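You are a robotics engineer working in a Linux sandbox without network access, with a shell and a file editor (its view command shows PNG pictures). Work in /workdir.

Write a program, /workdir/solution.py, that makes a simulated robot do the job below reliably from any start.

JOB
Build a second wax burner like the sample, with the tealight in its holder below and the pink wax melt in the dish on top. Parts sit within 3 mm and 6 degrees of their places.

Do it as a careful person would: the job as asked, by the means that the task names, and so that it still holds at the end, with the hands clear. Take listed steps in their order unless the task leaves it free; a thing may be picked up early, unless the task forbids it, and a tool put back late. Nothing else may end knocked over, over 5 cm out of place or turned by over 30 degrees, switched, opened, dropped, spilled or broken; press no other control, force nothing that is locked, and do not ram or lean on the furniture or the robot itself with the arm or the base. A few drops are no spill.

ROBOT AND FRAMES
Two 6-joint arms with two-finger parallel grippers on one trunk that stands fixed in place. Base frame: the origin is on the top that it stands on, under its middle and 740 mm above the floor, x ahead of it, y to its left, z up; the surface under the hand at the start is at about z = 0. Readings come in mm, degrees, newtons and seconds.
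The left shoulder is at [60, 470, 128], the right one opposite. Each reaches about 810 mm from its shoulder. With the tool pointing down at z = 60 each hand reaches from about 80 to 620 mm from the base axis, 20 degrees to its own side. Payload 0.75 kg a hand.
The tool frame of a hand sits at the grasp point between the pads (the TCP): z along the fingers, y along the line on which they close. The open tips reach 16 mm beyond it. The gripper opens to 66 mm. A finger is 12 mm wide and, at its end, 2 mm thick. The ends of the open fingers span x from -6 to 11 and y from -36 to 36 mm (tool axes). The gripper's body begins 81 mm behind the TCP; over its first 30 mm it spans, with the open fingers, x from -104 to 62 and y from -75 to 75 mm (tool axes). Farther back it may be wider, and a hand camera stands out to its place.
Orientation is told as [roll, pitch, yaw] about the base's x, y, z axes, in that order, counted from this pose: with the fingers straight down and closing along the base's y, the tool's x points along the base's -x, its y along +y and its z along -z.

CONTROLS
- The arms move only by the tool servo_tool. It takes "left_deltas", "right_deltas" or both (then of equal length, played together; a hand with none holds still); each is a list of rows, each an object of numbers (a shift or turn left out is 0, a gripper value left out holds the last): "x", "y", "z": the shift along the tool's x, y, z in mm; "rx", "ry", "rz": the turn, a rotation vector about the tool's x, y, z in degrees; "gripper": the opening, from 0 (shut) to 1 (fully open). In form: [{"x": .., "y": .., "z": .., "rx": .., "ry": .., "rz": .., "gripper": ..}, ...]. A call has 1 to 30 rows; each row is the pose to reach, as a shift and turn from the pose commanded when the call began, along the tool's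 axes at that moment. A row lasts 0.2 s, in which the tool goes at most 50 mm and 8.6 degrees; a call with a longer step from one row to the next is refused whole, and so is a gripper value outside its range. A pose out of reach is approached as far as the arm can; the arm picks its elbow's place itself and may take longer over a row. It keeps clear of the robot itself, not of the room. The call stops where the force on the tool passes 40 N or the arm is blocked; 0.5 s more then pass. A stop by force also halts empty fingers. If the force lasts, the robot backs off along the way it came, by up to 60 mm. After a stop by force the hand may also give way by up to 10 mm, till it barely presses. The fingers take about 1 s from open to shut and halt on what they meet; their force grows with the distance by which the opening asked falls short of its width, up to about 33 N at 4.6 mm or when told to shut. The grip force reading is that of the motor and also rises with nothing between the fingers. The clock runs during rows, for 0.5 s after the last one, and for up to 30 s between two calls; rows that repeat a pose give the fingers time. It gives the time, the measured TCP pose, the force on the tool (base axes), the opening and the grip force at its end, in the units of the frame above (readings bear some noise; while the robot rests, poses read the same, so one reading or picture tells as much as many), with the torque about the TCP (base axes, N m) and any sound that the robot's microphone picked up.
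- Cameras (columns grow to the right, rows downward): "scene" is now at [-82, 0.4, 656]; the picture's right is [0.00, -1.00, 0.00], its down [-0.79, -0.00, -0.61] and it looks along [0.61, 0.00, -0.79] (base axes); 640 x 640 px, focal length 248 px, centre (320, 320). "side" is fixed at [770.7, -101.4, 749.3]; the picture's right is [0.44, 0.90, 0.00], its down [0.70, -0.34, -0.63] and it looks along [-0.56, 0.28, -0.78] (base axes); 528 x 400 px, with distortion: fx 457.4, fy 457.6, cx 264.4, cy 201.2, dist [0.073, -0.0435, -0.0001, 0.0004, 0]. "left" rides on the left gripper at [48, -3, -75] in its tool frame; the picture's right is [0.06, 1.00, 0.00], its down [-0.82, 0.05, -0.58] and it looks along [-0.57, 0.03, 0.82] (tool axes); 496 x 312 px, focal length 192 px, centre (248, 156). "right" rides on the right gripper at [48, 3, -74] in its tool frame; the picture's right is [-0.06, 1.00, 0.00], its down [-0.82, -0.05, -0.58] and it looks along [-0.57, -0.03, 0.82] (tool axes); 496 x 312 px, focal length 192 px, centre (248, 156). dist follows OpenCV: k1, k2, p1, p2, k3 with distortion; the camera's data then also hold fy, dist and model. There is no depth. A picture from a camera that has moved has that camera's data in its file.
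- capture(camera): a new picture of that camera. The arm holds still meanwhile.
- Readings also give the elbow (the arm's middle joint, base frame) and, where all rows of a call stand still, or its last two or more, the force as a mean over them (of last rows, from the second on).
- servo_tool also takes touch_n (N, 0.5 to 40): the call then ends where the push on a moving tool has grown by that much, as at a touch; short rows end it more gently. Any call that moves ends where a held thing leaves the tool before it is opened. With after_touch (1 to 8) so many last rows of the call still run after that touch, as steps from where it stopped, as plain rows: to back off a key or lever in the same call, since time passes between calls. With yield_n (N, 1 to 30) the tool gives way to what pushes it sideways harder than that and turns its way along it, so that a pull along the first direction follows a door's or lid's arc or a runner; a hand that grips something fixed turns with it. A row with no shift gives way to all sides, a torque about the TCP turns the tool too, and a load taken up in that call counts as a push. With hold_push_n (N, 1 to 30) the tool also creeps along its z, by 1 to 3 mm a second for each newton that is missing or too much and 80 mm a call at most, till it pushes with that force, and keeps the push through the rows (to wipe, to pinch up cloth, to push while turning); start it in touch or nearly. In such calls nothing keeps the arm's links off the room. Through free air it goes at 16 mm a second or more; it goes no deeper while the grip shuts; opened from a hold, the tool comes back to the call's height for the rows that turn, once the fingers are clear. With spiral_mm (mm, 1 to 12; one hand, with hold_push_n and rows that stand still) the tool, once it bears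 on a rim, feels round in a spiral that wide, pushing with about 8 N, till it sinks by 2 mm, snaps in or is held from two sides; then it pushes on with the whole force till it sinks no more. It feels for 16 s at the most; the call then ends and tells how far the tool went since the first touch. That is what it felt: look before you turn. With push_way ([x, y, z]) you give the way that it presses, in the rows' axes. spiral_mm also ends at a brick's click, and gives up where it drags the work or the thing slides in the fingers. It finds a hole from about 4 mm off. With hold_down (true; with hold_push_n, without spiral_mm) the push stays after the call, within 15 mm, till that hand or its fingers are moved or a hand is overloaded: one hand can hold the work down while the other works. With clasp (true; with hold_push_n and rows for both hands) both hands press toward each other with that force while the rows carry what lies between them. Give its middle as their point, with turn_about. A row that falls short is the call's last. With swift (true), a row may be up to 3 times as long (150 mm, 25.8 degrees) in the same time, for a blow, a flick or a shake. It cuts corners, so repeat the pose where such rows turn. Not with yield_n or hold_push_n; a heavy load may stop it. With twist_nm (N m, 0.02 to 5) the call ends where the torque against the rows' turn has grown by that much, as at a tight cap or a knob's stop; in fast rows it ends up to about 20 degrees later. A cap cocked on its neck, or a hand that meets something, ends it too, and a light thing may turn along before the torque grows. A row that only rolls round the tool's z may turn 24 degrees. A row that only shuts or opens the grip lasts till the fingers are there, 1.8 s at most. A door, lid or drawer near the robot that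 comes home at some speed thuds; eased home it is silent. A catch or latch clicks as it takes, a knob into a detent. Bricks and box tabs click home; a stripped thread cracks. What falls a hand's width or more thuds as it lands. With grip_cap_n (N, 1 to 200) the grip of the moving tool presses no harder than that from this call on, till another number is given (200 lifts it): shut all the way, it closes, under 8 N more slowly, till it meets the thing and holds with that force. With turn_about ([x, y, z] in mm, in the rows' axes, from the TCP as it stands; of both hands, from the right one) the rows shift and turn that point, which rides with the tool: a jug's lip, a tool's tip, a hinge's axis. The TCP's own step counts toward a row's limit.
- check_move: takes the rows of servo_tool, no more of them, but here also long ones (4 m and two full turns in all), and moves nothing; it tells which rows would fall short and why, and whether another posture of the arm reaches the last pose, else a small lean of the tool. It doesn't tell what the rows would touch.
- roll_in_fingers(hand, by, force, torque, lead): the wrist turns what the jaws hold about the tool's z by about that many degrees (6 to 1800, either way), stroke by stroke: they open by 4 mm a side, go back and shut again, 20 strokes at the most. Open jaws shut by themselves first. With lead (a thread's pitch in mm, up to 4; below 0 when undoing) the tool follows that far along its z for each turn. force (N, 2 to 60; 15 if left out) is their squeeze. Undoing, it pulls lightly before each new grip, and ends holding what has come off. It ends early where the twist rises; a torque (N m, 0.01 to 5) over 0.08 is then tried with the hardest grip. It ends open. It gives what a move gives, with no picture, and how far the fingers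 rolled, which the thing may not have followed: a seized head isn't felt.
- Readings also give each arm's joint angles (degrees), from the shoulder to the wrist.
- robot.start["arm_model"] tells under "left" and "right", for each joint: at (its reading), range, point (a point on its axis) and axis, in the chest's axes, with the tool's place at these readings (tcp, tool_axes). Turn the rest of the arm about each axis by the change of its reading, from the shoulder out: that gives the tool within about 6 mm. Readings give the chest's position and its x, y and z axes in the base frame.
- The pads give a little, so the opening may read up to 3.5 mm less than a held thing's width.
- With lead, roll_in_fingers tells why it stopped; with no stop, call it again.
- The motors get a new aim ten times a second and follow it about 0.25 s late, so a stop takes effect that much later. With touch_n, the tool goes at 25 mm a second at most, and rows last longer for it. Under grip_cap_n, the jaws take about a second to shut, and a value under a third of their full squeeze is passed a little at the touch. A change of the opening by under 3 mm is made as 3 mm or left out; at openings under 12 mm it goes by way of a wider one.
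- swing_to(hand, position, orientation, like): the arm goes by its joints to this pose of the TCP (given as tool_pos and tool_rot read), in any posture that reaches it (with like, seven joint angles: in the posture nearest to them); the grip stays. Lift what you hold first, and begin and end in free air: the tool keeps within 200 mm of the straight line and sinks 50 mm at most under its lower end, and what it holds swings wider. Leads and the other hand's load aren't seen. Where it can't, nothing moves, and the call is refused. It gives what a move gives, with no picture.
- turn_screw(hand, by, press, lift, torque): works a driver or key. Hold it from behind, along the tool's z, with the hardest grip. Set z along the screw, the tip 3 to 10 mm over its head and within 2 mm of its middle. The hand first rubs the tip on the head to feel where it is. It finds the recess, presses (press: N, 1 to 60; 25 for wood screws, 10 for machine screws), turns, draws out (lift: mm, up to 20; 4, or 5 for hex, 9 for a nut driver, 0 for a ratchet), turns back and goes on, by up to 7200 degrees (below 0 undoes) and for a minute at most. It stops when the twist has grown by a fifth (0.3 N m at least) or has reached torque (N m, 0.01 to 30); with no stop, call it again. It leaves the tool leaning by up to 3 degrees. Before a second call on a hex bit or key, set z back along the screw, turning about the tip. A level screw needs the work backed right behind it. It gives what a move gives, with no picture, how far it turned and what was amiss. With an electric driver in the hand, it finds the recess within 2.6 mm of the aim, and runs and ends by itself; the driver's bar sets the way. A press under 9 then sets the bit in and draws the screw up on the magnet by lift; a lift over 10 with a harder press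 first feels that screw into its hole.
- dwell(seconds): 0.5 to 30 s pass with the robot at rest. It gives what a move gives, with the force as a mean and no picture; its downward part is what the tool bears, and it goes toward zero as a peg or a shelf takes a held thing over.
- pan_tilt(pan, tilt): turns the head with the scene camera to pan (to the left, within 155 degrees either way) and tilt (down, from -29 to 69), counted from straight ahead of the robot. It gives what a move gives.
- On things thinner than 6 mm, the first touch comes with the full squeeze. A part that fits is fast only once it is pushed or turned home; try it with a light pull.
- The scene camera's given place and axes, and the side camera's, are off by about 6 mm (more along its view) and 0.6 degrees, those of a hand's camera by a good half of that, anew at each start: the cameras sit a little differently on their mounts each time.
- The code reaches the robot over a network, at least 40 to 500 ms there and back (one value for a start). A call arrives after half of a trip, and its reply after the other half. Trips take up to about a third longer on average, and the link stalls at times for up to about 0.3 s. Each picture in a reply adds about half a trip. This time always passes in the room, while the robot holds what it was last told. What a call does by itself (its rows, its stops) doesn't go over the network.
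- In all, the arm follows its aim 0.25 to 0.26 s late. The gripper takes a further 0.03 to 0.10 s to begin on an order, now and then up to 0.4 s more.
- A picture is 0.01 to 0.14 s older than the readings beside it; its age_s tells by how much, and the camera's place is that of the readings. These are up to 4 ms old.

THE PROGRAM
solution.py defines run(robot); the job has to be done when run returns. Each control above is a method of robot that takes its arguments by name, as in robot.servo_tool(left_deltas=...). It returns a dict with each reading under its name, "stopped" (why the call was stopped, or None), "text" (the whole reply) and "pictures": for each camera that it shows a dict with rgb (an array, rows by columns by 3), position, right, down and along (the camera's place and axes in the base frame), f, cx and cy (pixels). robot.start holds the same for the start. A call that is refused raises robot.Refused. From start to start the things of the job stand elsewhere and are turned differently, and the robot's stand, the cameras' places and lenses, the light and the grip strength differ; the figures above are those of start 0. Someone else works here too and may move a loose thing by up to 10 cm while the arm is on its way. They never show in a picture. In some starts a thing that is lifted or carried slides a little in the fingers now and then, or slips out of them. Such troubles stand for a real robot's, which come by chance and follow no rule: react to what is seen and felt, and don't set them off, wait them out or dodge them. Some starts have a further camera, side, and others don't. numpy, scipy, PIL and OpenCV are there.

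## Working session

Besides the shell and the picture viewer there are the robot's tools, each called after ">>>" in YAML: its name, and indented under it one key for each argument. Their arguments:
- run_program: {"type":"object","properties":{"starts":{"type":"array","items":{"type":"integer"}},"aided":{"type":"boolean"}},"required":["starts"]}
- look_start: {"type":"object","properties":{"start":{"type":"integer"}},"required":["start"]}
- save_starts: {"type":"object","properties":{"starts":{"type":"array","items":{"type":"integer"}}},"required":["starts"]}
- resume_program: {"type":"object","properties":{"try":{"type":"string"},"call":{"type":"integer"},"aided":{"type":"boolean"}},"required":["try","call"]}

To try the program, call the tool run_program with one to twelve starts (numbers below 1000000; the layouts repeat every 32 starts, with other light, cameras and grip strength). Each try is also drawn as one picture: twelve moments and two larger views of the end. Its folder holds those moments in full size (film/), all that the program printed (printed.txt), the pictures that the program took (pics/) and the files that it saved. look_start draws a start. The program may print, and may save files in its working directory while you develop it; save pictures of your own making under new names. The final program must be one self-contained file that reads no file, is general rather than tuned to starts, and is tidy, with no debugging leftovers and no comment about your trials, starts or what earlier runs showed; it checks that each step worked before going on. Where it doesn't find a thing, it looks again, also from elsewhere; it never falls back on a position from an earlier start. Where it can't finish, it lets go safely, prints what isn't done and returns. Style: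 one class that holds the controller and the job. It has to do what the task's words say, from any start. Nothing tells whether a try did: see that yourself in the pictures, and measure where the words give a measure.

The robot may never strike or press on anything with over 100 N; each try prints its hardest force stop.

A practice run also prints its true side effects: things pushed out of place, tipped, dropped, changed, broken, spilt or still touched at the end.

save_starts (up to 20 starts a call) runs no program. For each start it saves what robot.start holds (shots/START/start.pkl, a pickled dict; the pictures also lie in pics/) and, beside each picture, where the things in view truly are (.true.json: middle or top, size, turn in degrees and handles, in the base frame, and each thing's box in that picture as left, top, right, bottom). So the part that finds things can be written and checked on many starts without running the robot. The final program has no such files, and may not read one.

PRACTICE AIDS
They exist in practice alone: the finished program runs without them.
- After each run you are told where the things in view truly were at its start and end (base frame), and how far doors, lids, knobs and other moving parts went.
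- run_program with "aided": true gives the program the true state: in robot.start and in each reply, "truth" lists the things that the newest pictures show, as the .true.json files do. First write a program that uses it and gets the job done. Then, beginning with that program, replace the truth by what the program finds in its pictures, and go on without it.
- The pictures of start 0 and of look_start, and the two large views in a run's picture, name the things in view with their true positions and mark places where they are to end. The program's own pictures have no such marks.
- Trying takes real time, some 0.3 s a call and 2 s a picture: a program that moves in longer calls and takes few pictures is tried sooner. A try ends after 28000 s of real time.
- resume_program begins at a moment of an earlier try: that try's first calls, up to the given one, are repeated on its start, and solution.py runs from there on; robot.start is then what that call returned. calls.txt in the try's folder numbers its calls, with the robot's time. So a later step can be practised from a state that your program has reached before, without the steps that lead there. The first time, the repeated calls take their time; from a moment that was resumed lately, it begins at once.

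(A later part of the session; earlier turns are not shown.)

>>> run_program:
  starts: [71,83,91,94,53,55,57,58,60,61,63,64]
  aided: true

```text
start 71: the program ran to its end; ended at 455 s after 272 calls; force stops 0; side effects: none; picture: runs/021_start71/film.png
truly, at the start (base frame, mm): burner base middle [206.0, 50.0, 18.0], turned -90.0 degrees; brass leg middle [133.0, -62.0, 65.0], turned -90.0 degrees; brass leg middle [183.0, -62.0, 65.0], turned -90.0 degrees; brass leg middle [233.0, -62.0, 65.0], turned -90.0 degrees; tealight holder middle [106.0, 108.0, 18.0], turned -90.0 degrees; white tealight middle [102.0, 190.0, 21.0], turned -90.0 degrees; burner ring middle [203.0, 192.0, 23.0], turned -90.0 degrees; melt dish middle [256.0, 347.0, 22.0], turned -16.0 degrees; pink wax melt middle [35.0, 204.0, 9.0], turned 159.0 degrees; red tape gun middle [354.0, -529.0, 29.0], turned -80.0 degrees; purple t-shirt middle [215.0, 702.0, 33.0], its own corners (two of the hem, then the upper outer ends) [[189.0, 658.0, 35.0], [180.0, 681.0, 1.0], [222.0, 742.0, 1.0], [240.0, 585.0, 11.0]], the middle of its top edge [278.0, 695.0, 2.0], 18% lying open; sample burner middle [208.0, -178.0, 70.0], turned -90.0 degrees; carton leaflet middle [619.0, -780.0, 133.0], turned -90.0 degrees
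truly, at the end (base frame, mm): burner base middle [206.0, 51.0, 18.0], turned -90.0 degrees; brass leg middle [186.0, 14.0, 67.0], turned -104.0 degrees; brass leg middle [185.0, 87.0, 67.0], turned -75.0 degrees; brass leg middle [248.0, 51.0, 67.0], turned 74.0 degrees; tealight holder middle [206.0, 50.0, 31.0], turned -101.0 degrees; white tealight middle [206.0, 50.0, 38.0], turned -134.0 degrees; burner ring middle [207.0, 50.0, 112.0], turned -90.0 degrees; melt dish middle [207.0, 51.0, 118.0], turned -60.0 degrees; pink wax melt middle [206.0, 52.0, 118.0], turned -90.0 degrees; red tape gun middle [354.0, -529.0, 29.0], turned -80.0 degrees; brown shipping carton left top flap middle [220.0, -660.0, 9.0], turned to 0.0 degrees (shut 90.0, open 0.0); purple t-shirt middle [215.0, 702.0, 33.0], its own corners (two of the hem, then the upper outer ends) [[189.0, 658.0, 35.0], [180.0, 681.0, 1.0], [222.0, 742.0, 1.0], [240.0, 585.0, 11.0]], the middle of its top edge [278.0, 695.0, 2.0], 18% lying open; brown shipping carton front top flap middle [224.0, -695.0, 2.0], turned to 0.0 degrees (shut 90.0, open 0.0); sample burner middle [208.0, -178.0, 70.0], turned -90.0 degrees
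truly, parts that move: brown shipping carton left top flap turns from 90 (shut) to 0 (open) degrees: 0 at the start, 0 to 0 on the way, 0 at the end; brown shipping carton front top flap turns from 90 (shut) to 0 (open) degrees: 0 at the start, 0 to 0 on the way, 0 at the end; brown shipping carton left wall turns from 90 (shut) to 0 (open) degrees: 2 at the start, 2 to 2 on the way, 2 at the end
[16]the holder lies otherwise than was thought | [217]the dish lies otherwise than was thought | [272]The burner is built. calls 272 time 454.5 cpu 44

start 83: the program ran to its end; ended at 355 s after 221 calls; force stops 0; side effects: none; picture: runs/021_start83/film.png
truly, at the start (base frame, mm): burner base middle [214.0, 110.0, 18.0], turned -91.0 degrees; brass leg middle [140.0, -2.0, 65.0], turned -91.0 degrees; brass leg middle [190.0, -2.0, 65.0], turned -91.0 degrees; brass leg middle [240.0, -3.0, 65.0], turned -91.0 degrees; tealight holder middle [36.0, -95.0, 9.0], turned -112.0 degrees; white tealight middle [79.0, 284.0, 21.0], turned -119.0 degrees; burner ring middle [212.0, 252.0, 23.0], turned -91.0 degrees; melt dish middle [259.0, 378.0, 22.0], turned -109.0 degrees; pink wax melt middle [184.0, 379.0, 18.0], turned 56.0 degrees; red tape gun middle [354.0, -479.0, 29.0], turned -80.0 degrees; brown shipping carton left top flap middle [220.0, -610.0, 9.0], turned to 0.0 degrees (shut 90.0, open 0.0); brown shipping carton front top flap middle [224.0, -645.0, 2.0], turned to 0.0 degrees (shut 90.0, open 0.0); brown shipping carton left wall middle [130.0, -610.0, 9.0], turned to 2.0 degrees (shut 90.0, open 0.0); carton leaflet middle [619.0, -730.0, 133.0], turned -90.0 degrees; teal kit board middle [176.0, 110.0, 15.0], turned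 -91.0 degrees; sample burner middle [214.0, -118.0, 70.0], turned -91.0 degrees
truly, at the end (base frame, mm): burner base middle [214.0, 109.0, 18.0], turned -91.0 degrees; brass leg middle [192.0, 74.0, 67.0], turned -90.0 degrees; brass leg middle [193.0, 146.0, 67.0], turned -106.0 degrees; brass leg middle [256.0, 109.0, 67.0], turned -176.0 degrees; tealight holder middle [213.0, 110.0, 31.0], turned 129.0 degrees; white tealight middle [213.0, 110.0, 38.0], turned -105.0 degrees; burner ring middle [214.0, 110.0, 112.0], turned -91.0 degrees; melt dish middle [214.0, 110.0, 118.0], turned -138.0 degrees; pink wax melt middle [214.0, 111.0, 118.0], turned 29.0 degrees; red tape gun middle [354.0, -479.0, 29.0], turned -80.0 degrees; brown shipping carton left top flap middle [220.0, -610.0, 9.0], turned to 0.0 degrees (shut 90.0, open 0.0); brown shipping carton front top flap middle [224.0, -645.0, 2.0], turned to 0.0 degrees (shut 90.0, open 0.0); brown shipping carton left wall middle [130.0, -610.0, 9.0], turned to 2.0 degrees (shut 90.0, open 0.0); purple t-shirt middle [215.0, 752.0, 33.0], its own corners (two of the hem, then the upper outer ends) [[189.0, 708.0, 35.0], [180.0, 731.0, 1.0], [222.0, 792.0, 1.0], [240.0, 635.0, 11.0]], the middle of its top edge [278.0, 745.0, 2.0], 18% lying open; brown shipping carton left bottom flap middle [40.0, -610.0, 9.0], turned to 0.0 degrees (shut 90.0, open 0.0); sample burner middle [214.0, -118.0, 70.0], turned -91.0 degrees
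truly, parts that move: brown shipping carton left top flap turns from 90 (shut) to 0 (open) degrees: 0 at the start, 0 to 0 on the way, 0 at the end; brown shipping carton front top flap turns from 90 (shut) to 0 (open) degrees: 0 at the start, 0 to 0 on the way, 0 at the end; brown shipping carton left wall turns from 90 (shut) to 0 (open) degrees: 2 at the start, 2 to 2 on the way, 2 at the end; brown shipping carton left bottom flap turns from 90 (shut) to 0 (open) degrees: 0 at the start, 0 to 0 on the way, 0 at the end
[221]The burner is built. calls 221 time 355.1 cpu 32

start 91: the program ran to its end; ended at 380 s after 223 calls; force stops 0; side effects: none; picture: runs/021_start91/film.png
truly, at the start (base frame, mm): burner base middle [210.0, 9.0, 18.0], turned -92.0 degrees; brass leg middle [134.0, -101.0, 65.0], turned -92.0 degrees; brass leg middle [184.0, -103.0, 65.0], turned -92.0 degrees; brass leg middle [234.0, -104.0, 65.0], turned -92.0 degrees; tealight holder middle [112.0, 69.0, 18.0], turned -92.0 degrees; white tealight middle [92.0, -116.0, 21.0], turned 79.0 degrees; burner ring middle [211.0, 151.0, 23.0], turned -92.0 degrees; melt dish middle [227.0, 287.0, 22.0], turned 81.0 degrees; pink wax melt middle [91.0, 166.0, 18.0], turned 110.0 degrees; sample burner middle [206.0, -219.0, 70.0], turned -92.0 degrees; teal kit board middle [172.0, 10.0, 15.0], turned -92.0 degrees
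truly, at the end (base frame, mm): burner base middle [210.0, 9.0, 18.0], turned -92.0 degrees; brass leg middle [189.0, -27.0, 67.0], turned -106.0 degrees; brass leg middle [190.0, 46.0, 67.0], turned -107.0 degrees; brass leg middle [252.0, 8.0, 67.0], turned -78.0 degrees; tealight holder middle [211.0, 9.0, 31.0], turned -62.0 degrees; white tealight middle [211.0, 9.0, 38.0], turned 109.0 degrees; burner ring middle [211.0, 9.0, 112.0], turned -92.0 degrees; melt dish middle [211.0, 9.0, 118.0], turned 65.0 degrees; pink wax melt middle [211.0, 10.0, 118.0], turned 118.0 degrees; red tape gun middle [354.0, -529.0, 29.0], turned -80.0 degrees; brown shipping carton left top flap middle [220.0, -660.0, 9.0], turned to 0.0 degrees (shut 90.0, open 0.0); sample burner middle [206.0, -219.0, 70.0], turned -92.0 degrees; brown shipping carton front top flap middle [224.0, -695.0, 2.0], turned to 0.0 degrees (shut 90.0, open 0.0); purple t-shirt middle [215.0, 702.0, 33.0], its own corners (two of the hem, then the upper outer ends) [[189.0, 658.0, 35.0], [180.0, 681.0, 1.0], [222.0, 742.0, 1.0], [240.0, 585.0, 11.0]], the middle of its top edge [278.0, 695.0, 2.0], 18% lying open; brown shipping carton left wall middle [130.0, -660.0, 9.0], turned to 2.0 degrees (shut 90.0, open 0.0); brown shipping carton left bottom flap middle [40.0, -660.0, 9.0], turned to 0.0 degrees (shut 90.0, open 0.0)
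truly, parts that move: brown shipping carton left top flap turns from 90 (shut) to 0 (open) degrees: 0 at the start, 0 to 0 on the way, 0 at the end; brown shipping carton front top flap turns from 90 (shut) to 0 (open) degrees: 0 at the start, 0 to 0 on the way, 0 at the end; brown shipping carton left wall turns from 90 (shut) to 0 (open) degrees: 2 at the start, 2 to 2 on the way, 2 at the end; brown shipping carton left bottom flap turns from 90 (shut) to 0 (open) degrees: 0 at the start, 0 to 0 on the way, 0 at the end
[191]the melt is not where it was | [223]The burner is built. calls 223 time 380.0 cpu 46

start 94: the program ran to its end; ended at 395 s after 207 calls; force stops 0; side effects: none; picture: runs/021_start94/film.png
truly, at the start (base frame, mm): burner base middle [203.0, 30.0, 18.0], turned -90.0 degrees; brass leg middle [130.0, -82.0, 65.0], turned -90.0 degrees; brass leg middle [180.0, -82.0, 65.0], turned -90.0 degrees; brass leg middle [230.0, -82.0, 65.0], turned -90.0 degrees; tealight holder middle [103.0, 88.0, 18.0], turned -90.0 degrees; white tealight middle [29.0, 247.0, 12.0], turned -29.0 degrees; burner ring middle [200.0, 172.0, 23.0], turned -90.0 degrees; melt dish middle [303.0, 289.0, 13.0], turned 12.0 degrees; pink wax melt middle [107.0, 223.0, 18.0], turned -113.0 degrees; teal kit board middle [165.0, 30.0, 15.0], turned -90.0 degrees; sample burner middle [205.0, -198.0, 70.0], turned -90.0 degrees
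truly, at the end (base frame, mm): burner base middle [203.0, 30.0, 18.0], turned -90.0 degrees; brass leg middle [182.0, -6.0, 67.0], turned -104.0 degrees; brass leg middle [182.0, 66.0, 67.0], turned -105.0 degrees; brass leg middle [245.0, 30.0, 67.0], turned 179.0 degrees; tealight holder middle [203.0, 30.0, 31.0], turned -61.0 degrees; white tealight middle [203.0, 30.0, 38.0], turned 68.0 degrees; burner ring middle [203.0, 30.0, 112.0], turned -90.0 degrees; melt dish middle [204.0, 30.0, 118.0], turned -18.0 degrees; pink wax melt middle [204.0, 31.0, 118.0], turned -120.0 degrees; red tape gun middle [354.0, -529.0, 29.0], turned -80.0 degrees; brown shipping carton left top flap middle [220.0, -660.0, 9.0], turned to 0.0 degrees (shut 90.0, open 0.0); purple t-shirt middle [215.0, 702.0, 33.0], its own corners (two of the hem, then the upper outer ends) [[189.0, 658.0, 35.0], [180.0, 681.0, 1.0], [222.0, 742.0, 1.0], [239.0, 585.0, 11.0]], the middle of its top edge [278.0, 696.0, 2.0], 18% lying open; sample burner middle [205.0, -198.0, 70.0], turned -90.0 degrees; brown shipping carton front top flap middle [224.0, -695.0, 2.0], turned to 0.0 degrees (shut 90.0, open 0.0); brown shipping carton left wall middle [130.0, -660.0, 9.0], turned to 2.0 degrees (shut 90.0, open 0.0); brown shipping carton left bottom flap middle [40.0, -660.0, 9.0], turned to 0.0 degrees (shut 90.0, open 0.0)
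truly, parts that move: brown shipping carton left top flap turns from 90 (shut) to 0 (open) degrees: 0 at the start, 0 to 0 on the way, 0 at the end; brown shipping carton front top flap turns from 90 (shut) to 0 (open) degrees: 0 at the start, 0 to 0 on the way, 0 at the end; brown shipping carton left wall turns from 90 (shut) to 0 (open) degrees: 2 at the start, 2 to 2 on the way, 2 at the end; brown shipping carton left bottom flap turns from 90 (shut) to 0 (open) degrees: 0 at the start, 0 to 0 on the way, 0 at the end
[207]The burner is built. calls 207 time 394.7 cpu 37

start 53: the program ran to its end; ended at 467 s after 267 calls; force stops 0; side effects: none; picture: runs/021_start53/film.png
truly, at the start (base frame, mm): burner base middle [352.0, 182.0, 18.0], turned 89.0 degrees; brass leg middle [426.0, 293.0, 65.0], turned 89.0 degrees; brass leg middle [376.0, 293.0, 65.0], turned 89.0 degrees; brass leg middle [326.0, 294.0, 65.0], turned 89.0 degrees; tealight holder middle [505.0, 14.0, 15.0], turned 71.0 degrees; white tealight middle [513.0, 305.0, 16.0], turned 43.0 degrees; burner ring middle [353.0, 40.0, 23.0], turned 89.0 degrees; melt dish middle [366.0, -129.0, 20.0], turned -2.0 degrees; pink wax melt middle [457.0, -148.0, 9.0], turned -148.0 degrees; sample burner middle [352.0, 410.0, 70.0], turned 89.0 degrees; teal kit board middle [390.0, 181.0, 15.0], turned 89.0 degrees
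truly, at the end (base frame, mm): burner base middle [352.0, 182.0, 18.0], turned 89.0 degrees; brass leg middle [373.0, 218.0, 67.0], turned 59.0 degrees; brass leg middle [373.0, 145.0, 67.0], turned 74.0 degrees; brass leg middle [310.0, 182.0, 67.0], turned 75.0 degrees; tealight holder middle [353.0, 182.0, 31.0], turned 100.0 degrees; white tealight middle [353.0, 181.0, 38.0], turned -5.0 degrees; burner ring middle [352.0, 182.0, 112.0], turned 89.0 degrees; melt dish middle [352.0, 183.0, 118.0], turned 61.0 degrees; pink wax melt middle [352.0, 183.0, 118.0], turned -120.0 degrees; sample burner middle [352.0, 410.0, 70.0], turned 89.0 degrees; purple t-shirt middle [334.0, -502.0, 33.0], its own corners (two of the hem, then the upper outer ends) [[361.0, -458.0, 35.0], [370.0, -481.0, 1.0], [328.0, -542.0, 1.0], [310.0, -385.0, 11.0]], the middle of its top edge [272.0, -495.0, 2.0], 18% lying open; teal kit board middle [390.0, 181.0, 15.0], turned 89.0 degrees; red tape gun middle [196.0, 729.0, 29.0], turned 100.0 degrees
[267]The burner is built. calls 267 time 466.5 cpu 42

start 55: the program ran to its end; ended at 507 s after 270 calls; force stops 0; side effects: none; picture: runs/021_start55/film.png
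truly, at the start (base frame, mm): burner base middle [362.0, 202.0, 18.0], turned 86.0 degrees; brass leg middle [442.0, 309.0, 65.0], turned 86.0 degrees; brass leg middle [392.0, 312.0, 65.0], turned 86.0 degrees; brass leg middle [342.0, 315.0, 65.0], turned 86.0 degrees; tealight holder middle [463.0, -149.0, 9.0], turned -105.0 degrees; white tealight middle [503.0, 371.0, 21.0], turned -122.0 degrees; burner ring middle [356.0, 60.0, 23.0], turned 86.0 degrees; melt dish middle [298.0, -108.0, 19.0], turned 104.0 degrees; pink wax melt middle [376.0, -147.0, 9.0], turned 88.0 degrees; teal kit board middle [400.0, 199.0, 15.0], turned 86.0 degrees; sample burner middle [375.0, 429.0, 70.0], turned 86.0 degrees
truly, at the end (base frame, mm): burner base middle [362.0, 202.0, 18.0], turned 86.0 degrees; brass leg middle [385.0, 236.0, 67.0], turned 101.0 degrees; brass leg middle [381.0, 164.0, 67.0], turned 71.0 degrees; brass leg middle [320.0, 204.0, 67.0], turned 57.0 degrees; tealight holder middle [362.0, 202.0, 31.0], turned -44.0 degrees; white tealight middle [361.0, 202.0, 38.0], turned -156.0 degrees; burner ring middle [362.0, 202.0, 112.0], turned 86.0 degrees; melt dish middle [361.0, 202.0, 118.0], turned 103.0 degrees; pink wax melt middle [361.0, 202.0, 118.0], turned 116.0 degrees; sample burner middle [375.0, 429.0, 70.0], turned 86.0 degrees; purple t-shirt middle [334.0, -502.0, 33.0], its own corners (two of the hem, then the upper outer ends) [[361.0, -458.0, 35.0], [370.0, -481.0, 1.0], [328.0, -542.0, 1.0], [310.0, -385.0, 11.0]], the middle of its top edge [272.0, -495.0, 2.0], 18% lying open; teal kit board middle [400.0, 199.0, 15.0], turned 86.0 degrees; red tape gun middle [196.0, 729.0, 29.0], turned 100.0 degrees
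[270]The burner is built. calls 270 time 507.0 cpu 38

start 57: the program ran to its end; ended at 431 s after 262 calls; force stops 0; side effects: none; picture: runs/021_start57/film.png
truly, at the start (base frame, mm): burner base middle [373.0, 212.0, 18.0], turned 82.0 degrees; brass leg middle [462.0, 313.0, 65.0], turned 82.0 degrees; brass leg middle [412.0, 320.0, 65.0], turned 82.0 degrees; brass leg middle [363.0, 327.0, 65.0], turned 82.0 degrees; tealight holder middle [518.0, 317.0, 18.0], turned 2.0 degrees; white tealight middle [502.0, 37.0, 18.0], turned 164.0 degrees; burner ring middle [356.0, 72.0, 23.0], turned 82.0 degrees; melt dish middle [286.0, -72.0, 22.0], turned 153.0 degrees; pink wax melt middle [480.0, -27.0, 18.0], turned -7.0 degrees; purple t-shirt middle [335.0, -502.0, 33.0], its own corners (two of the hem, then the upper outer ends) [[361.0, -458.0, 35.0], [370.0, -481.0, 1.0], [328.0, -542.0, 1.0], [310.0, -385.0, 11.0]], the middle of its top edge [272.0, -495.0, 2.0], 18% lying open; sample burner middle [404.0, 438.0, 70.0], turned 82.0 degrees; teal kit board middle [411.0, 207.0, 15.0], turned 82.0 degrees
truly, at the end (base frame, mm): burner base middle [374.0, 212.0, 18.0], turned 82.0 degrees; brass leg middle [399.0, 245.0, 67.0], turned 96.0 degrees; brass leg middle [389.0, 173.0, 67.0], turned 67.0 degrees; brass leg middle [332.0, 218.0, 67.0], turned 67.0 degrees; tealight holder middle [374.0, 213.0, 31.0], turned 2.0 degrees; white tealight middle [374.0, 212.0, 38.0], turned 178.0 degrees; burner ring middle [374.0, 212.0, 112.0], turned 82.0 degrees; melt dish middle [373.0, 212.0, 118.0], turned -177.0 degrees; pink wax melt middle [373.0, 213.0, 118.0], turned 51.0 degrees; sample burner middle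 [404.0, 438.0, 70.0], turned 82.0 degrees; purple t-shirt middle [335.0, -502.0, 33.0], its own corners (two of the hem, then the upper outer ends) [[361.0, -458.0, 35.0], [370.0, -481.0, 1.0], [328.0, -542.0, 1.0], [310.0, -385.0, 11.0]], the middle of its top edge [272.0, -495.0, 2.0], 18% lying open; teal kit board middle [411.0, 207.0, 15.0], turned 82.0 degrees; red tape gun middle [196.0, 729.0, 29.0], turned 100.0 degrees
[44]the tealight lies otherwise than was thought | [262]The burner is built. calls 262 time 430.7 cpu 56

start 58: the program ran to its end; ended at 378 s after 240 calls; force stops 0; side effects: none; picture: runs/021_start58/film.png
truly, at the start (base frame, mm): burner base middle [339.0, 199.0, 18.0], turned 87.0 degrees; brass leg middle [417.0, 307.0, 65.0], turned 87.0 degrees; brass leg middle [367.0, 310.0, 65.0], turned 87.0 degrees; brass leg middle [318.0, 313.0, 65.0], turned 87.0 degrees; tealight holder middle [446.0, 184.0, 18.0], turned 179.0 degrees; white tealight middle [433.0, 10.0, 21.0], turned 103.0 degrees; burner ring middle [334.0, 57.0, 23.0], turned 87.0 degrees; melt dish middle [264.0, -83.0, 22.0], turned -16.0 degrees; pink wax melt middle [450.0, -86.0, 18.0], turned -120.0 degrees; purple t-shirt middle [335.0, -502.0, 33.0], its own corners (two of the hem, then the upper outer ends) [[361.0, -458.0, 35.0], [370.0, -481.0, 1.0], [328.0, -542.0, 1.0], [310.0, -385.0, 11.0]], the middle of its top edge [272.0, -495.0, 2.0], 18% lying open; sample burner middle [349.0, 427.0, 70.0], turned 87.0 degrees; teal kit board middle [376.0, 197.0, 15.0], turned 87.0 degrees
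truly, at the end (base frame, mm): burner base middle [339.0, 199.0, 18.0], turned 87.0 degrees; brass leg middle [362.0, 234.0, 67.0], turned 42.0 degrees; brass leg middle [358.0, 162.0, 67.0], turned 57.0 degrees; brass leg middle [297.0, 202.0, 67.0], turned 73.0 degrees; tealight holder middle [339.0, 199.0, 31.0], turned 163.0 degrees; white tealight middle [339.0, 199.0, 38.0], turned 101.0 degrees; burner ring middle [339.0, 199.0, 112.0], turned 87.0 degrees; melt dish middle [339.0, 199.0, 118.0], turned -3.0 degrees; pink wax melt middle [338.0, 200.0, 118.0], turned -33.0 degrees; sample burner middle [349.0, 427.0, 70.0], turned 87.0 degrees; purple t-shirt middle [335.0, -502.0, 33.0], its own corners (two of the hem, then the upper outer ends) [[361.0, -458.0, 35.0], [370.0, -481.0, 1.0], [328.0, -542.0, 1.0], [310.0, -385.0, 11.0]], the middle of its top edge [272.0, -495.0, 2.0], 18% lying open; teal kit board middle [377.0, 197.0, 15.0], turned 87.0 degrees; red tape gun middle [196.0, 729.0, 29.0], turned 100.0 degrees
[240]The burner is built. calls 240 time 377.9 cpu 38

start 60: the program ran to its end; ended at 341 s after 218 calls; force stops 0; side effects: none; picture: runs/021_start60/film.png
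truly, at the start (base frame, mm): burner base middle [365.0, 244.0, 18.0], turned 89.0 degrees; brass leg middle [440.0, 355.0, 65.0], turned 89.0 degrees; brass leg middle [390.0, 356.0, 65.0], turned 89.0 degrees; brass leg middle [340.0, 357.0, 65.0], turned 89.0 degrees; tealight holder middle [520.0, 24.0, 14.0], turned 152.0 degrees; white tealight middle [247.0, -59.0, 12.0], turned 23.0 degrees; burner ring middle [367.0, 102.0, 23.0], turned 89.0 degrees; melt dish middle [353.0, -49.0, 22.0], turned -167.0 degrees; pink wax melt middle [430.0, -8.0, 18.0], turned 89.0 degrees; purple t-shirt middle [335.0, -502.0, 33.0], its own corners (two of the hem, then the upper outer ends) [[361.0, -458.0, 35.0], [370.0, -481.0, 1.0], [328.0, -542.0, 1.0], [310.0, -385.0, 11.0]], the middle of its top edge [272.0, -495.0, 2.0], 18% lying open; teal kit board middle [403.0, 244.0, 15.0], turned 89.0 degrees; sample burner middle [366.0, 472.0, 70.0], turned 89.0 degrees
truly, at the end (base frame, mm): burner base middle [365.0, 245.0, 18.0], turned 89.0 degrees; brass leg middle [387.0, 281.0, 67.0], turned 103.0 degrees; brass leg middle [386.0, 208.0, 67.0], turned 75.0 degrees; brass leg middle [323.0, 245.0, 67.0], turned 74.0 degrees; tealight holder middle [365.0, 244.0, 31.0], turned -164.0 degrees; white tealight middle [366.0, 244.0, 38.0], turned 52.0 degrees; burner ring middle [365.0, 245.0, 112.0], turned 89.0 degrees; melt dish middle [365.0, 245.0, 118.0], turned -167.0 degrees; pink wax melt middle [364.0, 244.0, 118.0], turned 119.0 degrees; sample burner middle [366.0, 472.0, 70.0], turned 89.0 degrees; purple t-shirt middle [335.0, -502.0, 33.0], its own corners (two of the hem, then the upper outer ends) [[361.0, -458.0, 35.0], [370.0, -481.0,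 1.0], [328.0, -542.0, 1.0], [310.0, -385.0, 11.0]], the middle of its top edge [272.0, -495.0, 2.0], 18% lying open; teal kit board middle [403.0, 244.0, 15.0], turned 89.0 degrees; red tape gun middle [196.0, 729.0, 29.0], turned 100.0 degrees
[218]The burner is built. calls 218 time 340.8 cpu 33

start 61: the program ran to its end; ended at 481 s after 278 calls; force stops 0; side effects: none; picture: runs/021_start61/film.png
truly, at the start (base frame, mm): burner base middle [347.0, 170.0, 18.0], turned 90.0 degrees; brass leg middle [420.0, 282.0, 65.0], turned 90.0 degrees; brass leg middle [370.0, 282.0, 65.0], turned 90.0 degrees; brass leg middle [320.0, 282.0, 65.0], turned 90.0 degrees; tealight holder middle [521.0, 0.0, 9.0], turned -88.0 degrees; white tealight middle [508.0, -92.0, 16.0], turned -104.0 degrees; burner ring middle [350.0, 28.0, 23.0], turned 90.0 degrees; melt dish middle [284.0, -84.0, 22.0], turned 160.0 degrees; pink wax melt middle [375.0, -141.0, 14.0], turned -133.0 degrees; teal kit board middle [385.0, 170.0, 15.0], turned 90.0 degrees; sample burner middle [345.0, 398.0, 70.0], turned 90.0 degrees
truly, at the end (base frame, mm): burner base middle [346.0, 171.0, 18.0], turned 91.0 degrees; brass leg middle [366.0, 208.0, 67.0], turned 61.0 degrees; brass leg middle [367.0, 135.0, 67.0], turned 76.0 degrees; brass leg middle [304.0, 171.0, 67.0], turned 61.0 degrees; tealight holder middle [346.0, 171.0, 31.0], turned -92.0 degrees; white tealight middle [346.0, 171.0, 38.0], turned -41.0 degrees; burner ring middle [346.0, 171.0, 112.0], turned 91.0 degrees; melt dish middle [346.0, 171.0, 118.0], turned 171.0 degrees; pink wax melt middle [346.0, 172.0, 118.0], turned -59.0 degrees; sample burner middle [345.0, 398.0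, 70.0], turned 90.0 degrees; purple t-shirt middle [335.0, -502.0, 33.0], its own corners (two of the hem, then the upper outer ends) [[361.0, -458.0, 35.0], [370.0, -481.0, 1.0], [328.0, -542.0, 1.0], [310.0, -385.0, 11.0]], the middle of its top edge [272.0, -495.0, 2.0], 18% lying open; teal kit board middle [385.0, 170.0, 15.0], turned 90.0 degrees; red tape gun middle [196.0, 729.0, 29.0], turned 100.0 degrees
[200]the dish slipped out of the fingers | [278]The burner is built. calls 278 time 481.0 cpu 44

start 63: the program ran to its end; ended at 573 s after 295 calls; force stops 0; side effects: none; picture: runs/021_start63/film.png
truly, at the start (base frame, mm): burner base middle [384.0, 206.0, 18.0], turned 87.0 degrees; brass leg middle [463.0, 313.0, 65.0], turned 87.0 degrees; brass leg middle [413.0, 316.0, 65.0], turned 87.0 degrees; brass leg middle [364.0, 319.0, 65.0], turned 87.0 degrees; tealight holder middle [518.0, -91.0, 16.0], turned -142.0 degrees; white tealight middle [265.0, 19.0, 12.0], turned -2.0 degrees; burner ring middle [378.0, 64.0, 23.0], turned 87.0 degrees; melt dish middle [407.0, -101.0, 21.0], turned -172.0 degrees; pink wax melt middle [492.0, -1.0, 18.0], turned 95.0 degrees; teal kit board middle [422.0, 203.0, 15.0], turned 87.0 degrees; sample burner middle [395.0, 433.0, 70.0], turned 87.0 degrees
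truly, at the end (base frame, mm): burner base middle [384.0, 205.0, 18.0], turned 87.0 degrees; brass leg middle [408.0, 240.0, 67.0], turned 101.0 degrees; brass leg middle [403.0, 168.0, 67.0], turned 71.0 degrees; brass leg middle [342.0, 208.0, 67.0], turned 56.0 degrees; tealight holder middle [384.0, 206.0, 31.0], turned -70.0 degrees; white tealight middle [383.0, 206.0, 38.0], turned -1.0 degrees; burner ring middle [385.0, 205.0, 112.0], turned 87.0 degrees; melt dish middle [385.0, 205.0, 118.0], turned -80.0 degrees; pink wax melt middle [385.0, 205.0, 118.0], turned 177.0 degrees; sample burner middle [395.0, 433.0, 70.0], turned 87.0 degrees; purple t-shirt middle [334.0, -502.0, 33.0], its own corners (two of the hem, then the upper outer ends) [[361.0, -458.0, 35.0], [370.0, -481.0, 1.0], [328.0, -542.0, 1.0], [310.0, -385.0, 11.0]], the middle of its top edge [272.0, -495.0, 2.0], 18% lying open; teal kit board middle [422.0, 203.0, 15.0], turned 87.0 degrees; red tape gun middle [196.0, 729.0, 29.0], turned 100.0 degrees
[51]the holder is not where it was | [295]The burner is built. calls 295 time 572.4 cpu 50

start 64: the program ran to its end; ended at 364 s after 229 calls; force stops 0; side effects: none; picture: runs/021_start64/film.png
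truly, at the start (base frame, mm): burner base middle [368.0, 184.0, 18.0], turned 86.0 degrees; brass leg middle [448.0, 291.0, 65.0], turned 86.0 degrees; brass leg middle [398.0, 294.0, 65.0], turned 86.0 degrees; brass leg middle [348.0, 297.0, 65.0], turned 86.0 degrees; tealight holder middle [465.0, 120.0, 18.0], turned 86.0 degrees; white tealight middle [377.0, -91.0, 21.0], turned 53.0 degrees; burner ring middle [363.0, 42.0, 23.0], turned 86.0 degrees; melt dish middle [251.0, -108.0, 13.0], turned -75.0 degrees; pink wax melt middle [452.0, -67.0, 18.0], turned -41.0 degrees; sample burner middle [380.0, 412.0, 70.0], turned 86.0 degrees; teal kit board middle [406.0, 182.0, 15.0], turned 86.0 degrees
truly, at the end (base frame, mm): burner base middle [368.0, 184.0, 18.0], turned 86.0 degrees; brass leg middle [392.0, 219.0, 67.0], turned 41.0 degrees; brass leg middle [387.0, 146.0, 67.0], turned 71.0 degrees; brass leg middle [327.0, 187.0, 67.0], turned 73.0 degrees; tealight holder middle [369.0, 184.0, 31.0], turned 87.0 degrees; white tealight middle [370.0, 185.0, 38.0], turned 68.0 degrees; burner ring middle [369.0, 185.0, 112.0], turned 86.0 degrees; melt dish middle [369.0, 185.0, 118.0], turned 0.0 degrees; pink wax melt middle [368.0, 185.0, 118.0], turned 57.0 degrees; sample burner middle [380.0, 412.0, 70.0], turned 86.0 degrees; purple t-shirt middle [334.0, -502.0, 33.0], its own corners (two of the hem, then the upper outer ends) [[361.0, -458.0, 35.0], [370.0, -481.0, 1.0], [328.0, -542.0, 1.0], [310.0, -385.0, 11.0]], the middle of its top edge [272.0, -495.0, 2.0], 18% lying open; teal kit board middle [406.0, 182.0, 15.0], turned 86.0 degrees; red tape gun middle [196.0, 729.0, 29.0], turned 100.0 degrees
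[201]the melt slipped out of the fingers | [229]The burner is built. calls 229 time 364.1 cpu 38
```

```bash
cd /workdir && cat src/a_shapes.py
```

```text
"""Builds a wax burner like the sample on the kit board.

The head camera finds the board and the loose parts. The hand cameras fit the edges of
known shapes, which tells where the hand truly is, where each part lies and how it sits
in the fingers. Poses are 4 x 4 matrices in the board's frame (origin on the table under
its middle, x toward the sample, z up). Units are mm, degrees and newtons.
"""
from copy import copy
from itertools import chain as chained, product
from types import SimpleNamespace as Record

import cv2
import numpy as np
from scipy.spatial.transform import Rotation

UP = np.array([0.0, 0, 1])
DOWN = np.diag([-1.0, 1, -1, 1])


# ---------------------------------------------------------------- poses

def frame(shift=(0, 0, 0), turn=(0, 0, 0)):
    pose = np.eye(4)
    pose[:3, :3] = cv2.Rodrigues(np.radians(np.array(turn, float)))[0]
    pose[:3, 3] = shift
    return pose


def inverse(pose):
    return np.linalg.inv(pose)


def carry(pose, points):
    return np.asarray(points) @ pose[:3, :3].T + pose[:3, 3]


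def nudge(pose, step):
    """The pose shifted by step[:3] and turned about its own origin by step[3:]."""
    moved = frame(turn=step[3:]) @ pose
    moved[:3, 3] = pose[:3, 3] + step[:3]
    return moved


def raised(pose, height):
    return frame(UP * height) @ pose


def gap(start, end):
    """The step that nudges start onto end."""
    turn = Rotation.from_matrix(end[:3, :3] @ start[:3, :3].T).as_rotvec(degrees=True)
    return np.r_[end[:3, 3] - start[:3, 3], turn]


def length(vectors):
    return np.linalg.norm(vectors, axis=-1)


def unit(vectors):
    return vectors / np.maximum(length(vectors), 1e-9)[..., None]


def angle_between(a, b):
    return np.degrees(np.arccos(np.clip(unit(a) @ unit(b), -1, 1)))


def aligned(pose, axis):
    """The pose turned the shortest way so that its z lies along axis."""
    turn = unit(np.cross(pose[:3, 2], axis)) * angle_between(pose[:3, 2], axis)
    return nudge(pose, np.r_[0, 0, 0, turn])


def tipped(tilt, bearing):
    """A pose whose z is tilted toward a bearing while its y stays level."""
    return frame(turn=(0, 0, bearing)) @ frame(turn=(0, tilt, 0))


def tilt_of(pose):
    return angle_between(pose[:3, 2], UP)


def spokes(count):
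    angles = (np.arange(count) + 0.5) * 2 * np.pi / count
    return np.c_[np.cos(angles), np.sin(angles), np.zeros(count)]


def ramp(value, zero, one):
    return np.clip((value - zero) / (one - zero), 0, 1)


# ---------------------------------------------------------------- shapes

# A cue is a mix of red, green and blue that is higher on a surface than beside it.
# Any change of colour will do for a surface that mirrors.
MIRROR = (0, 0, 0)
TEAL, WOOD, GOLD = (-1, 0.5, 0.5), (1, -0.2, -0.2), (1, 0.7, -0.7)
WHITE, BRIGHT, DARK = (0.2, 0.5, 1), (1, 1, 1), (-1, -1, -1)


def edge_rows(points, along, outward, cue, facing=-1):
    """Edge samples: point, direction, way off the surface, cue, least turn to the eye."""
    rows = np.zeros((len(points), 13))
    rows[:, :3], rows[:, 3:6], rows[:, 6:9] = points, along, outward
    rows[:, 9:12], rows[:, 12] = unit(np.array(cue, float)), facing
    return rows


def hoop(radius, height, cue, count, outward=1, facing=-1, centre=(0, 0)):
    radial = spokes(count)
    points = radial * radius + [*centre, height]
    return edge_rows(points, np.cross(UP, radial), radial * outward, cue, facing)


def scallop(radius, height, facing=-1):
    """A rim with twelve lobes."""
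    radial, phase = spokes(72), spokes(6)[np.arange(72) % 6]
    along = unit(np.cross(UP, radial) + 0.37 * phase[:, 1:2] * radial)
    points = radial * radius * (1 - 0.031 * phase[:, :1]) + UP * height
    return edge_rows(points, along, np.cross(along, UP), MIRROR, facing)


def stroke(start, end, outward, cue, count):
    start, end = np.array(start, float), np.array(end, float)
    points = start + np.outer((np.arange(count) + 0.5) / count, end - start)
    return edge_rows(points, unit(end - start), outward, cue)


def rectangle(centre, half, cue, spacing):
    rows = []
    for side, (across, along) in product((-1, 1), (np.eye(3)[:2], np.eye(3)[1::-1])):
        middle, reach = centre + side * across * (across[:2] @ half), along * (along[:2] @ half)
        rows.append(stroke(middle - reach, middle + reach, side * across, cue,
                           int(2 * length(reach) / spacing)))
    return np.vstack(rows)


def shape(edges=(), tubes=(), flanks=(), swell=0.2, spin=0, tint=None, face=None, pitch=None):
    """Tubes (inner and outer radius, bottom, top) give the solid; flanks are cylinders
    (radius, bottom, top, cue) whose outline shows. Swell is by how much its edges may
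    seem to lie outside or inside, spin by how much it may be turned otherwise than thought.
    Tint is its colour between the two radii of face. Pitch is the turn after which it looks
    the same again (None: any)."""
    return Record(edges=np.vstack([np.zeros((0, 13)), *edges]), tubes=tubes, flanks=flanks,
                  radius=max((tube[1] for tube in tubes), default=0),
                  height=max((tube[3] for tube in tubes), default=0),
                  swell=swell, spin=spin, tint=tint, face=face, pitch=pitch)


def unlike_turns(form):
    """A few turns about its axis that cover all the ways in which a shape may look."""
    return [UP * form.pitch * step / 4 for step in range(4)] if form.pitch else [UP * 0]


def holes(radius, height):
    return [hoop(radius, height, BRIGHT, 14, -1, centre=hole) for hole in HOLES]


# The kit's design: the board, where it is laid out for each part, and the holes for the legs.
BOARD_HALF, BOARD_TOP = np.array([300.0, 105]), 9.0
BASE_AT, RING_AT, SAMPLE_AT = (0, 38, 9), (-142, 35, 18), (228, 40, 9)
LEGS_AT = [(112, y, 14) for y in (-35, 15, 65)]
HOLES = [(42 * np.cos(a), 42 * np.sin(a)) for a in np.radians([90, 210, 330])]

# What is fixed on the board, as middle of the top and half sizes: the rack, the ring's
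# three rails and the label.
FITTINGS = [((112, 15, 26.2), (13, 68)), ((-178.5, 5, 18), (3, 23)), ((-105.5, 5, 18), (3, 23)),
            ((-142, 73.3, 18), (16, 3)), ((-233, -92, 9), (56, 8))]

RIM = rectangle(UP * BOARD_TOP, BOARD_HALF, TEAL, 5)
BOARD = shape([RIM, *(rectangle(*fitting, WOOD, 4) for fitting in FITTINGS)], swell=0)
BASE = shape(
    [hoop(55.8, 18, WOOD, 100), hoop(25.7, 18, BRIGHT, 40, -1), *holes(4.85, 17.7)],
    [(0, 56, 0, 13), (24.6, 56, 13, 18)], swell=0.1, tint='wood', face=(8, 52), pitch=120)
RING = shape(
    [hoop(54.9, 9.6, MIRROR, 100), hoop(26.8, 8.7, MIRROR, 50, -1), *holes(5.7, 10)],
    [(26.3, 55, 0, 10)], tint='wood', face=(30, 52), pitch=120)
LEG = shape(
    [hoop(6.3, 12, MIRROR, 20, facing=0.1), hoop(6.5, 92, MIRROR, 20), hoop(3.1, 103, GOLD, 14)],
    [(0, 3.7, 0, 12), (0, 6.5, 12, 92), (0, 3.4, 92, 103)],
    [(6.3, 12, 92, MIRROR), (3.7, 93, 102, MIRROR)], tint='brass')
HOLDER = shape(
    [hoop(24, 16.9, MIRROR, 60), hoop(20.85, 17.7, MIRROR, 50, -1),
     hoop(24, 0.6, MIRROR, 60, facing=0.08)],
    [(0, 24, 0, 4), (20.3, 24, 4, 17.8)], tint='gold', face=(0, 23))
TEALIGHT = shape(
    [hoop(19.1, 15.9, WHITE, 60), hoop(19, 0, MIRROR, 40, facing=0.25)],
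    [(0, 19, 0, 16)], [(19, 0, 16, MIRROR)], swell=0.35, tint='white', face=(0, 17))
DISH = shape(
    [hoop(28.9, 25.9, WHITE, 70), hoop(25.6, 25.9, WHITE, 50, -1)],
    [(0, 25.5, 0, 4), (22, 25.5, 4, 10), (25, 29, 10, 26)], tint='white', face=(0, 28))
MELT = shape(
    [scallop(19.25, 18), scallop(16.75, 0, 0.2)],
    [(0, 16.6, 0, 12), (0, 19.2, 12, 18)], spin=9, tint='pink', face=(0, 17), pitch=30)

# One finger's outline in the tool frame, y counted outward from its pad: the far and
# near corners of the tip, two points up the outer side, and one up the inner side.
FINGER = np.array([(-1.1, 0, 16.1), (8.7, 0.36, 17), (14.7, 14.7, -14), (15.5, 24, -24),
                   (-32.6, 8.7, -70)])


def finger_outline(width, side):
    return (FINGER + [0, width / 2, 0]) * [1, side, 1]


def fingers(width):
    rows = []
    for side in (-1, 1):
        far, near, outer, _, inner = finger_outline(width, side)
        rows += [stroke(far, near, (0, -side, 1), DARK, 7)[1:-1],
                 stroke(near, outer, (1, 0, 1), DARK, 24)[2:],
                 stroke(far, inner, (0, -side, 0), DARK, 36)[2:25]]
    return shape(rows, swell=0)


def thing(name, form, pose, spread=None):
    """Something in the scene. Spread is the doubt about its pose (None: it is fixed).
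    While it is held, its pose is counted from the tool. What is built in moves as one."""
    return Record(name=name, shape=form, pose=pose, spread=spread, held=False, built=False,
                  match=0.0, seen=0, swell=0.0)


def outline(form, eye):
    """A shape's edge samples as seen from eye, which is given in the shape's own frame."""
    rows = [form.edges]
    distance = max(length(eye[:2]), 1e-6)
    bearing = np.arctan2(eye[1], eye[0])
    for (radius, bottom, top, cue), side in product(form.flanks, (-1, 1)):
        if distance > 2 * radius:
            angle = bearing + side * np.arccos(radius / distance)
            outward = np.array([np.cos(angle), np.sin(angle), 0])
            rows.append(stroke(outward * radius + UP * bottom, outward * radius + UP * top,
                               outward, cue, int((top - bottom) / 3)))
    return np.vstack(rows)


def hidden(form, pose, points, eye, margin):
    """Which of the points the shape, grown by margin, hides from eye."""
    start, eye = carry(inverse(pose), points), carry(inverse(pose), eye)
    way = unit(eye - start)
    far = length(eye - start)
    climb = np.where(np.abs(way[:, 2]) < 1e-6, 1e-6, way[:, 2])
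    nearest = -(start[:, :2] * way[:, :2]).sum(1) / np.maximum((way[:, :2] ** 2).sum(1), 1e-9)
    covered = np.zeros(len(points), bool)
    for inner, outer, bottom, top in form.tubes:
        ends = np.sort((np.array([[bottom], [top]]) - start[:, 2]) / climb, 0)
        enter, leave = np.maximum(ends[0], 3.0), np.minimum(ends[1], far)
        spots = np.stack([enter, leave, np.clip(nearest, enter, leave)])
        radii = length(start[:, :2] + spots[..., None] * way[:, :2])
        covered |= (enter < leave) & (radii[2] < outer + margin) & (radii.max(0) > inner - margin)
    return covered


def board_edge(point):
    """How far a point lies outside the board (below 0: inside), and the way outward."""
    beyond = np.abs(point[:2]) - BOARD_HALF
    way = np.maximum(beyond, 0) if beyond.max() > 0 else np.eye(2)[beyond.argmax()]
    return beyond @ unit(way), np.r_[unit(way) * np.sign(point[:2]), 0]


def middle_of(form, pose):
    return carry(pose, UP * form.height / 2)


def rested(form, pose):
    """The pose of a loose part that stands flat, lies on its side, or leans from the board
    down to the table."""
    tilt, ground = tilt_of(pose), ground_under(middle_of(form, pose))
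    if tilt < 7:
        return raised(aligned(pose, UP), ground - pose[2, 3])
    if abs(tilt - 90) < 3:
        return raised(aligned(pose, pose[:3, 2] * [1, 1, 0]), ground + form.radius - pose[2, 3])
    return raised(pose, form.tubes[0][1] * np.sin(np.radians(tilt)) - pose[2, 3])


def misfit(form, pose):
    """By how much a part at rest in this pose would miss the board's edge or cut into it."""
    beyond, foot = board_edge(pose[:3, 3])[0], form.tubes[0][1]
    if tilt_of(pose) > 7:
        return abs(pose[2, 3] + beyond * np.tan(np.radians(tilt_of(pose))) - BOARD_TOP)
    return max(beyond if pose[2, 3] > BOARD_TOP / 2 else foot - beyond, 0)


def clearance(form, pose, cloud):
    """Least distance from a shape to a cloud of points and to the ground."""
    points = carry(inverse(pose), cloud)
    radial, height, least = length(points[:, :2]), points[:, 2], 99
    for inner, outer, bottom, top in form.tubes:
        sides = [radial - outer, (inner or -99) - radial, bottom - height, height - top]
        rims = carry(pose, np.vstack([spokes(18) * outer + UP * end for end in (bottom, top)]))
        least = min(least, np.max(sides, 0).min(initial=99), height_over_ground(rims))
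    return least


def unrest(form, pose, cloud):
    """By how much a part in this pose cuts into things, hovers, or is free to topple."""
    middle, hinge = frame(middle_of(form, pose)), unit(np.cross(UP, pose[:3, 2]))
    rocked = [middle @ frame(turn=hinge * side) @ inverse(middle) @ pose for side in (-6, 6)]
    return (max(-clearance(form, pose, cloud) - 2, 0)
            + max(*(clearance(form, pose, cloud) - 1 for pose in rocked), 0))


def come_to_rest(form, turn, eye, point, cloud):
    """The pose, turned so, with its middle as far along the ray through point as it can be
    while it sinks from above without cutting into anything."""
    way = (point - eye) / (eye[2] - point[2])
    cloud = cloud[length(np.cross(cloud - eye, unit(way))) < form.radius + form.height / 2 + 10]
    sunk = max(eye[2] - 190, 45)
    while True:
        pose = frame(eye + way * sunk) @ turn @ frame(-UP * form.height / 2)
        room = clearance(form, pose, cloud)
        if room < 0.4:
            return pose
        sunk += room / length(way)


def ground_under(points, margin=0):
    return BOARD_TOP * (np.abs(points[..., :2]) < BOARD_HALF + margin).all(-1)


def height_over_ground(points, margin=0):
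    return (points[:, 2] - ground_under(points, margin)).min()
```

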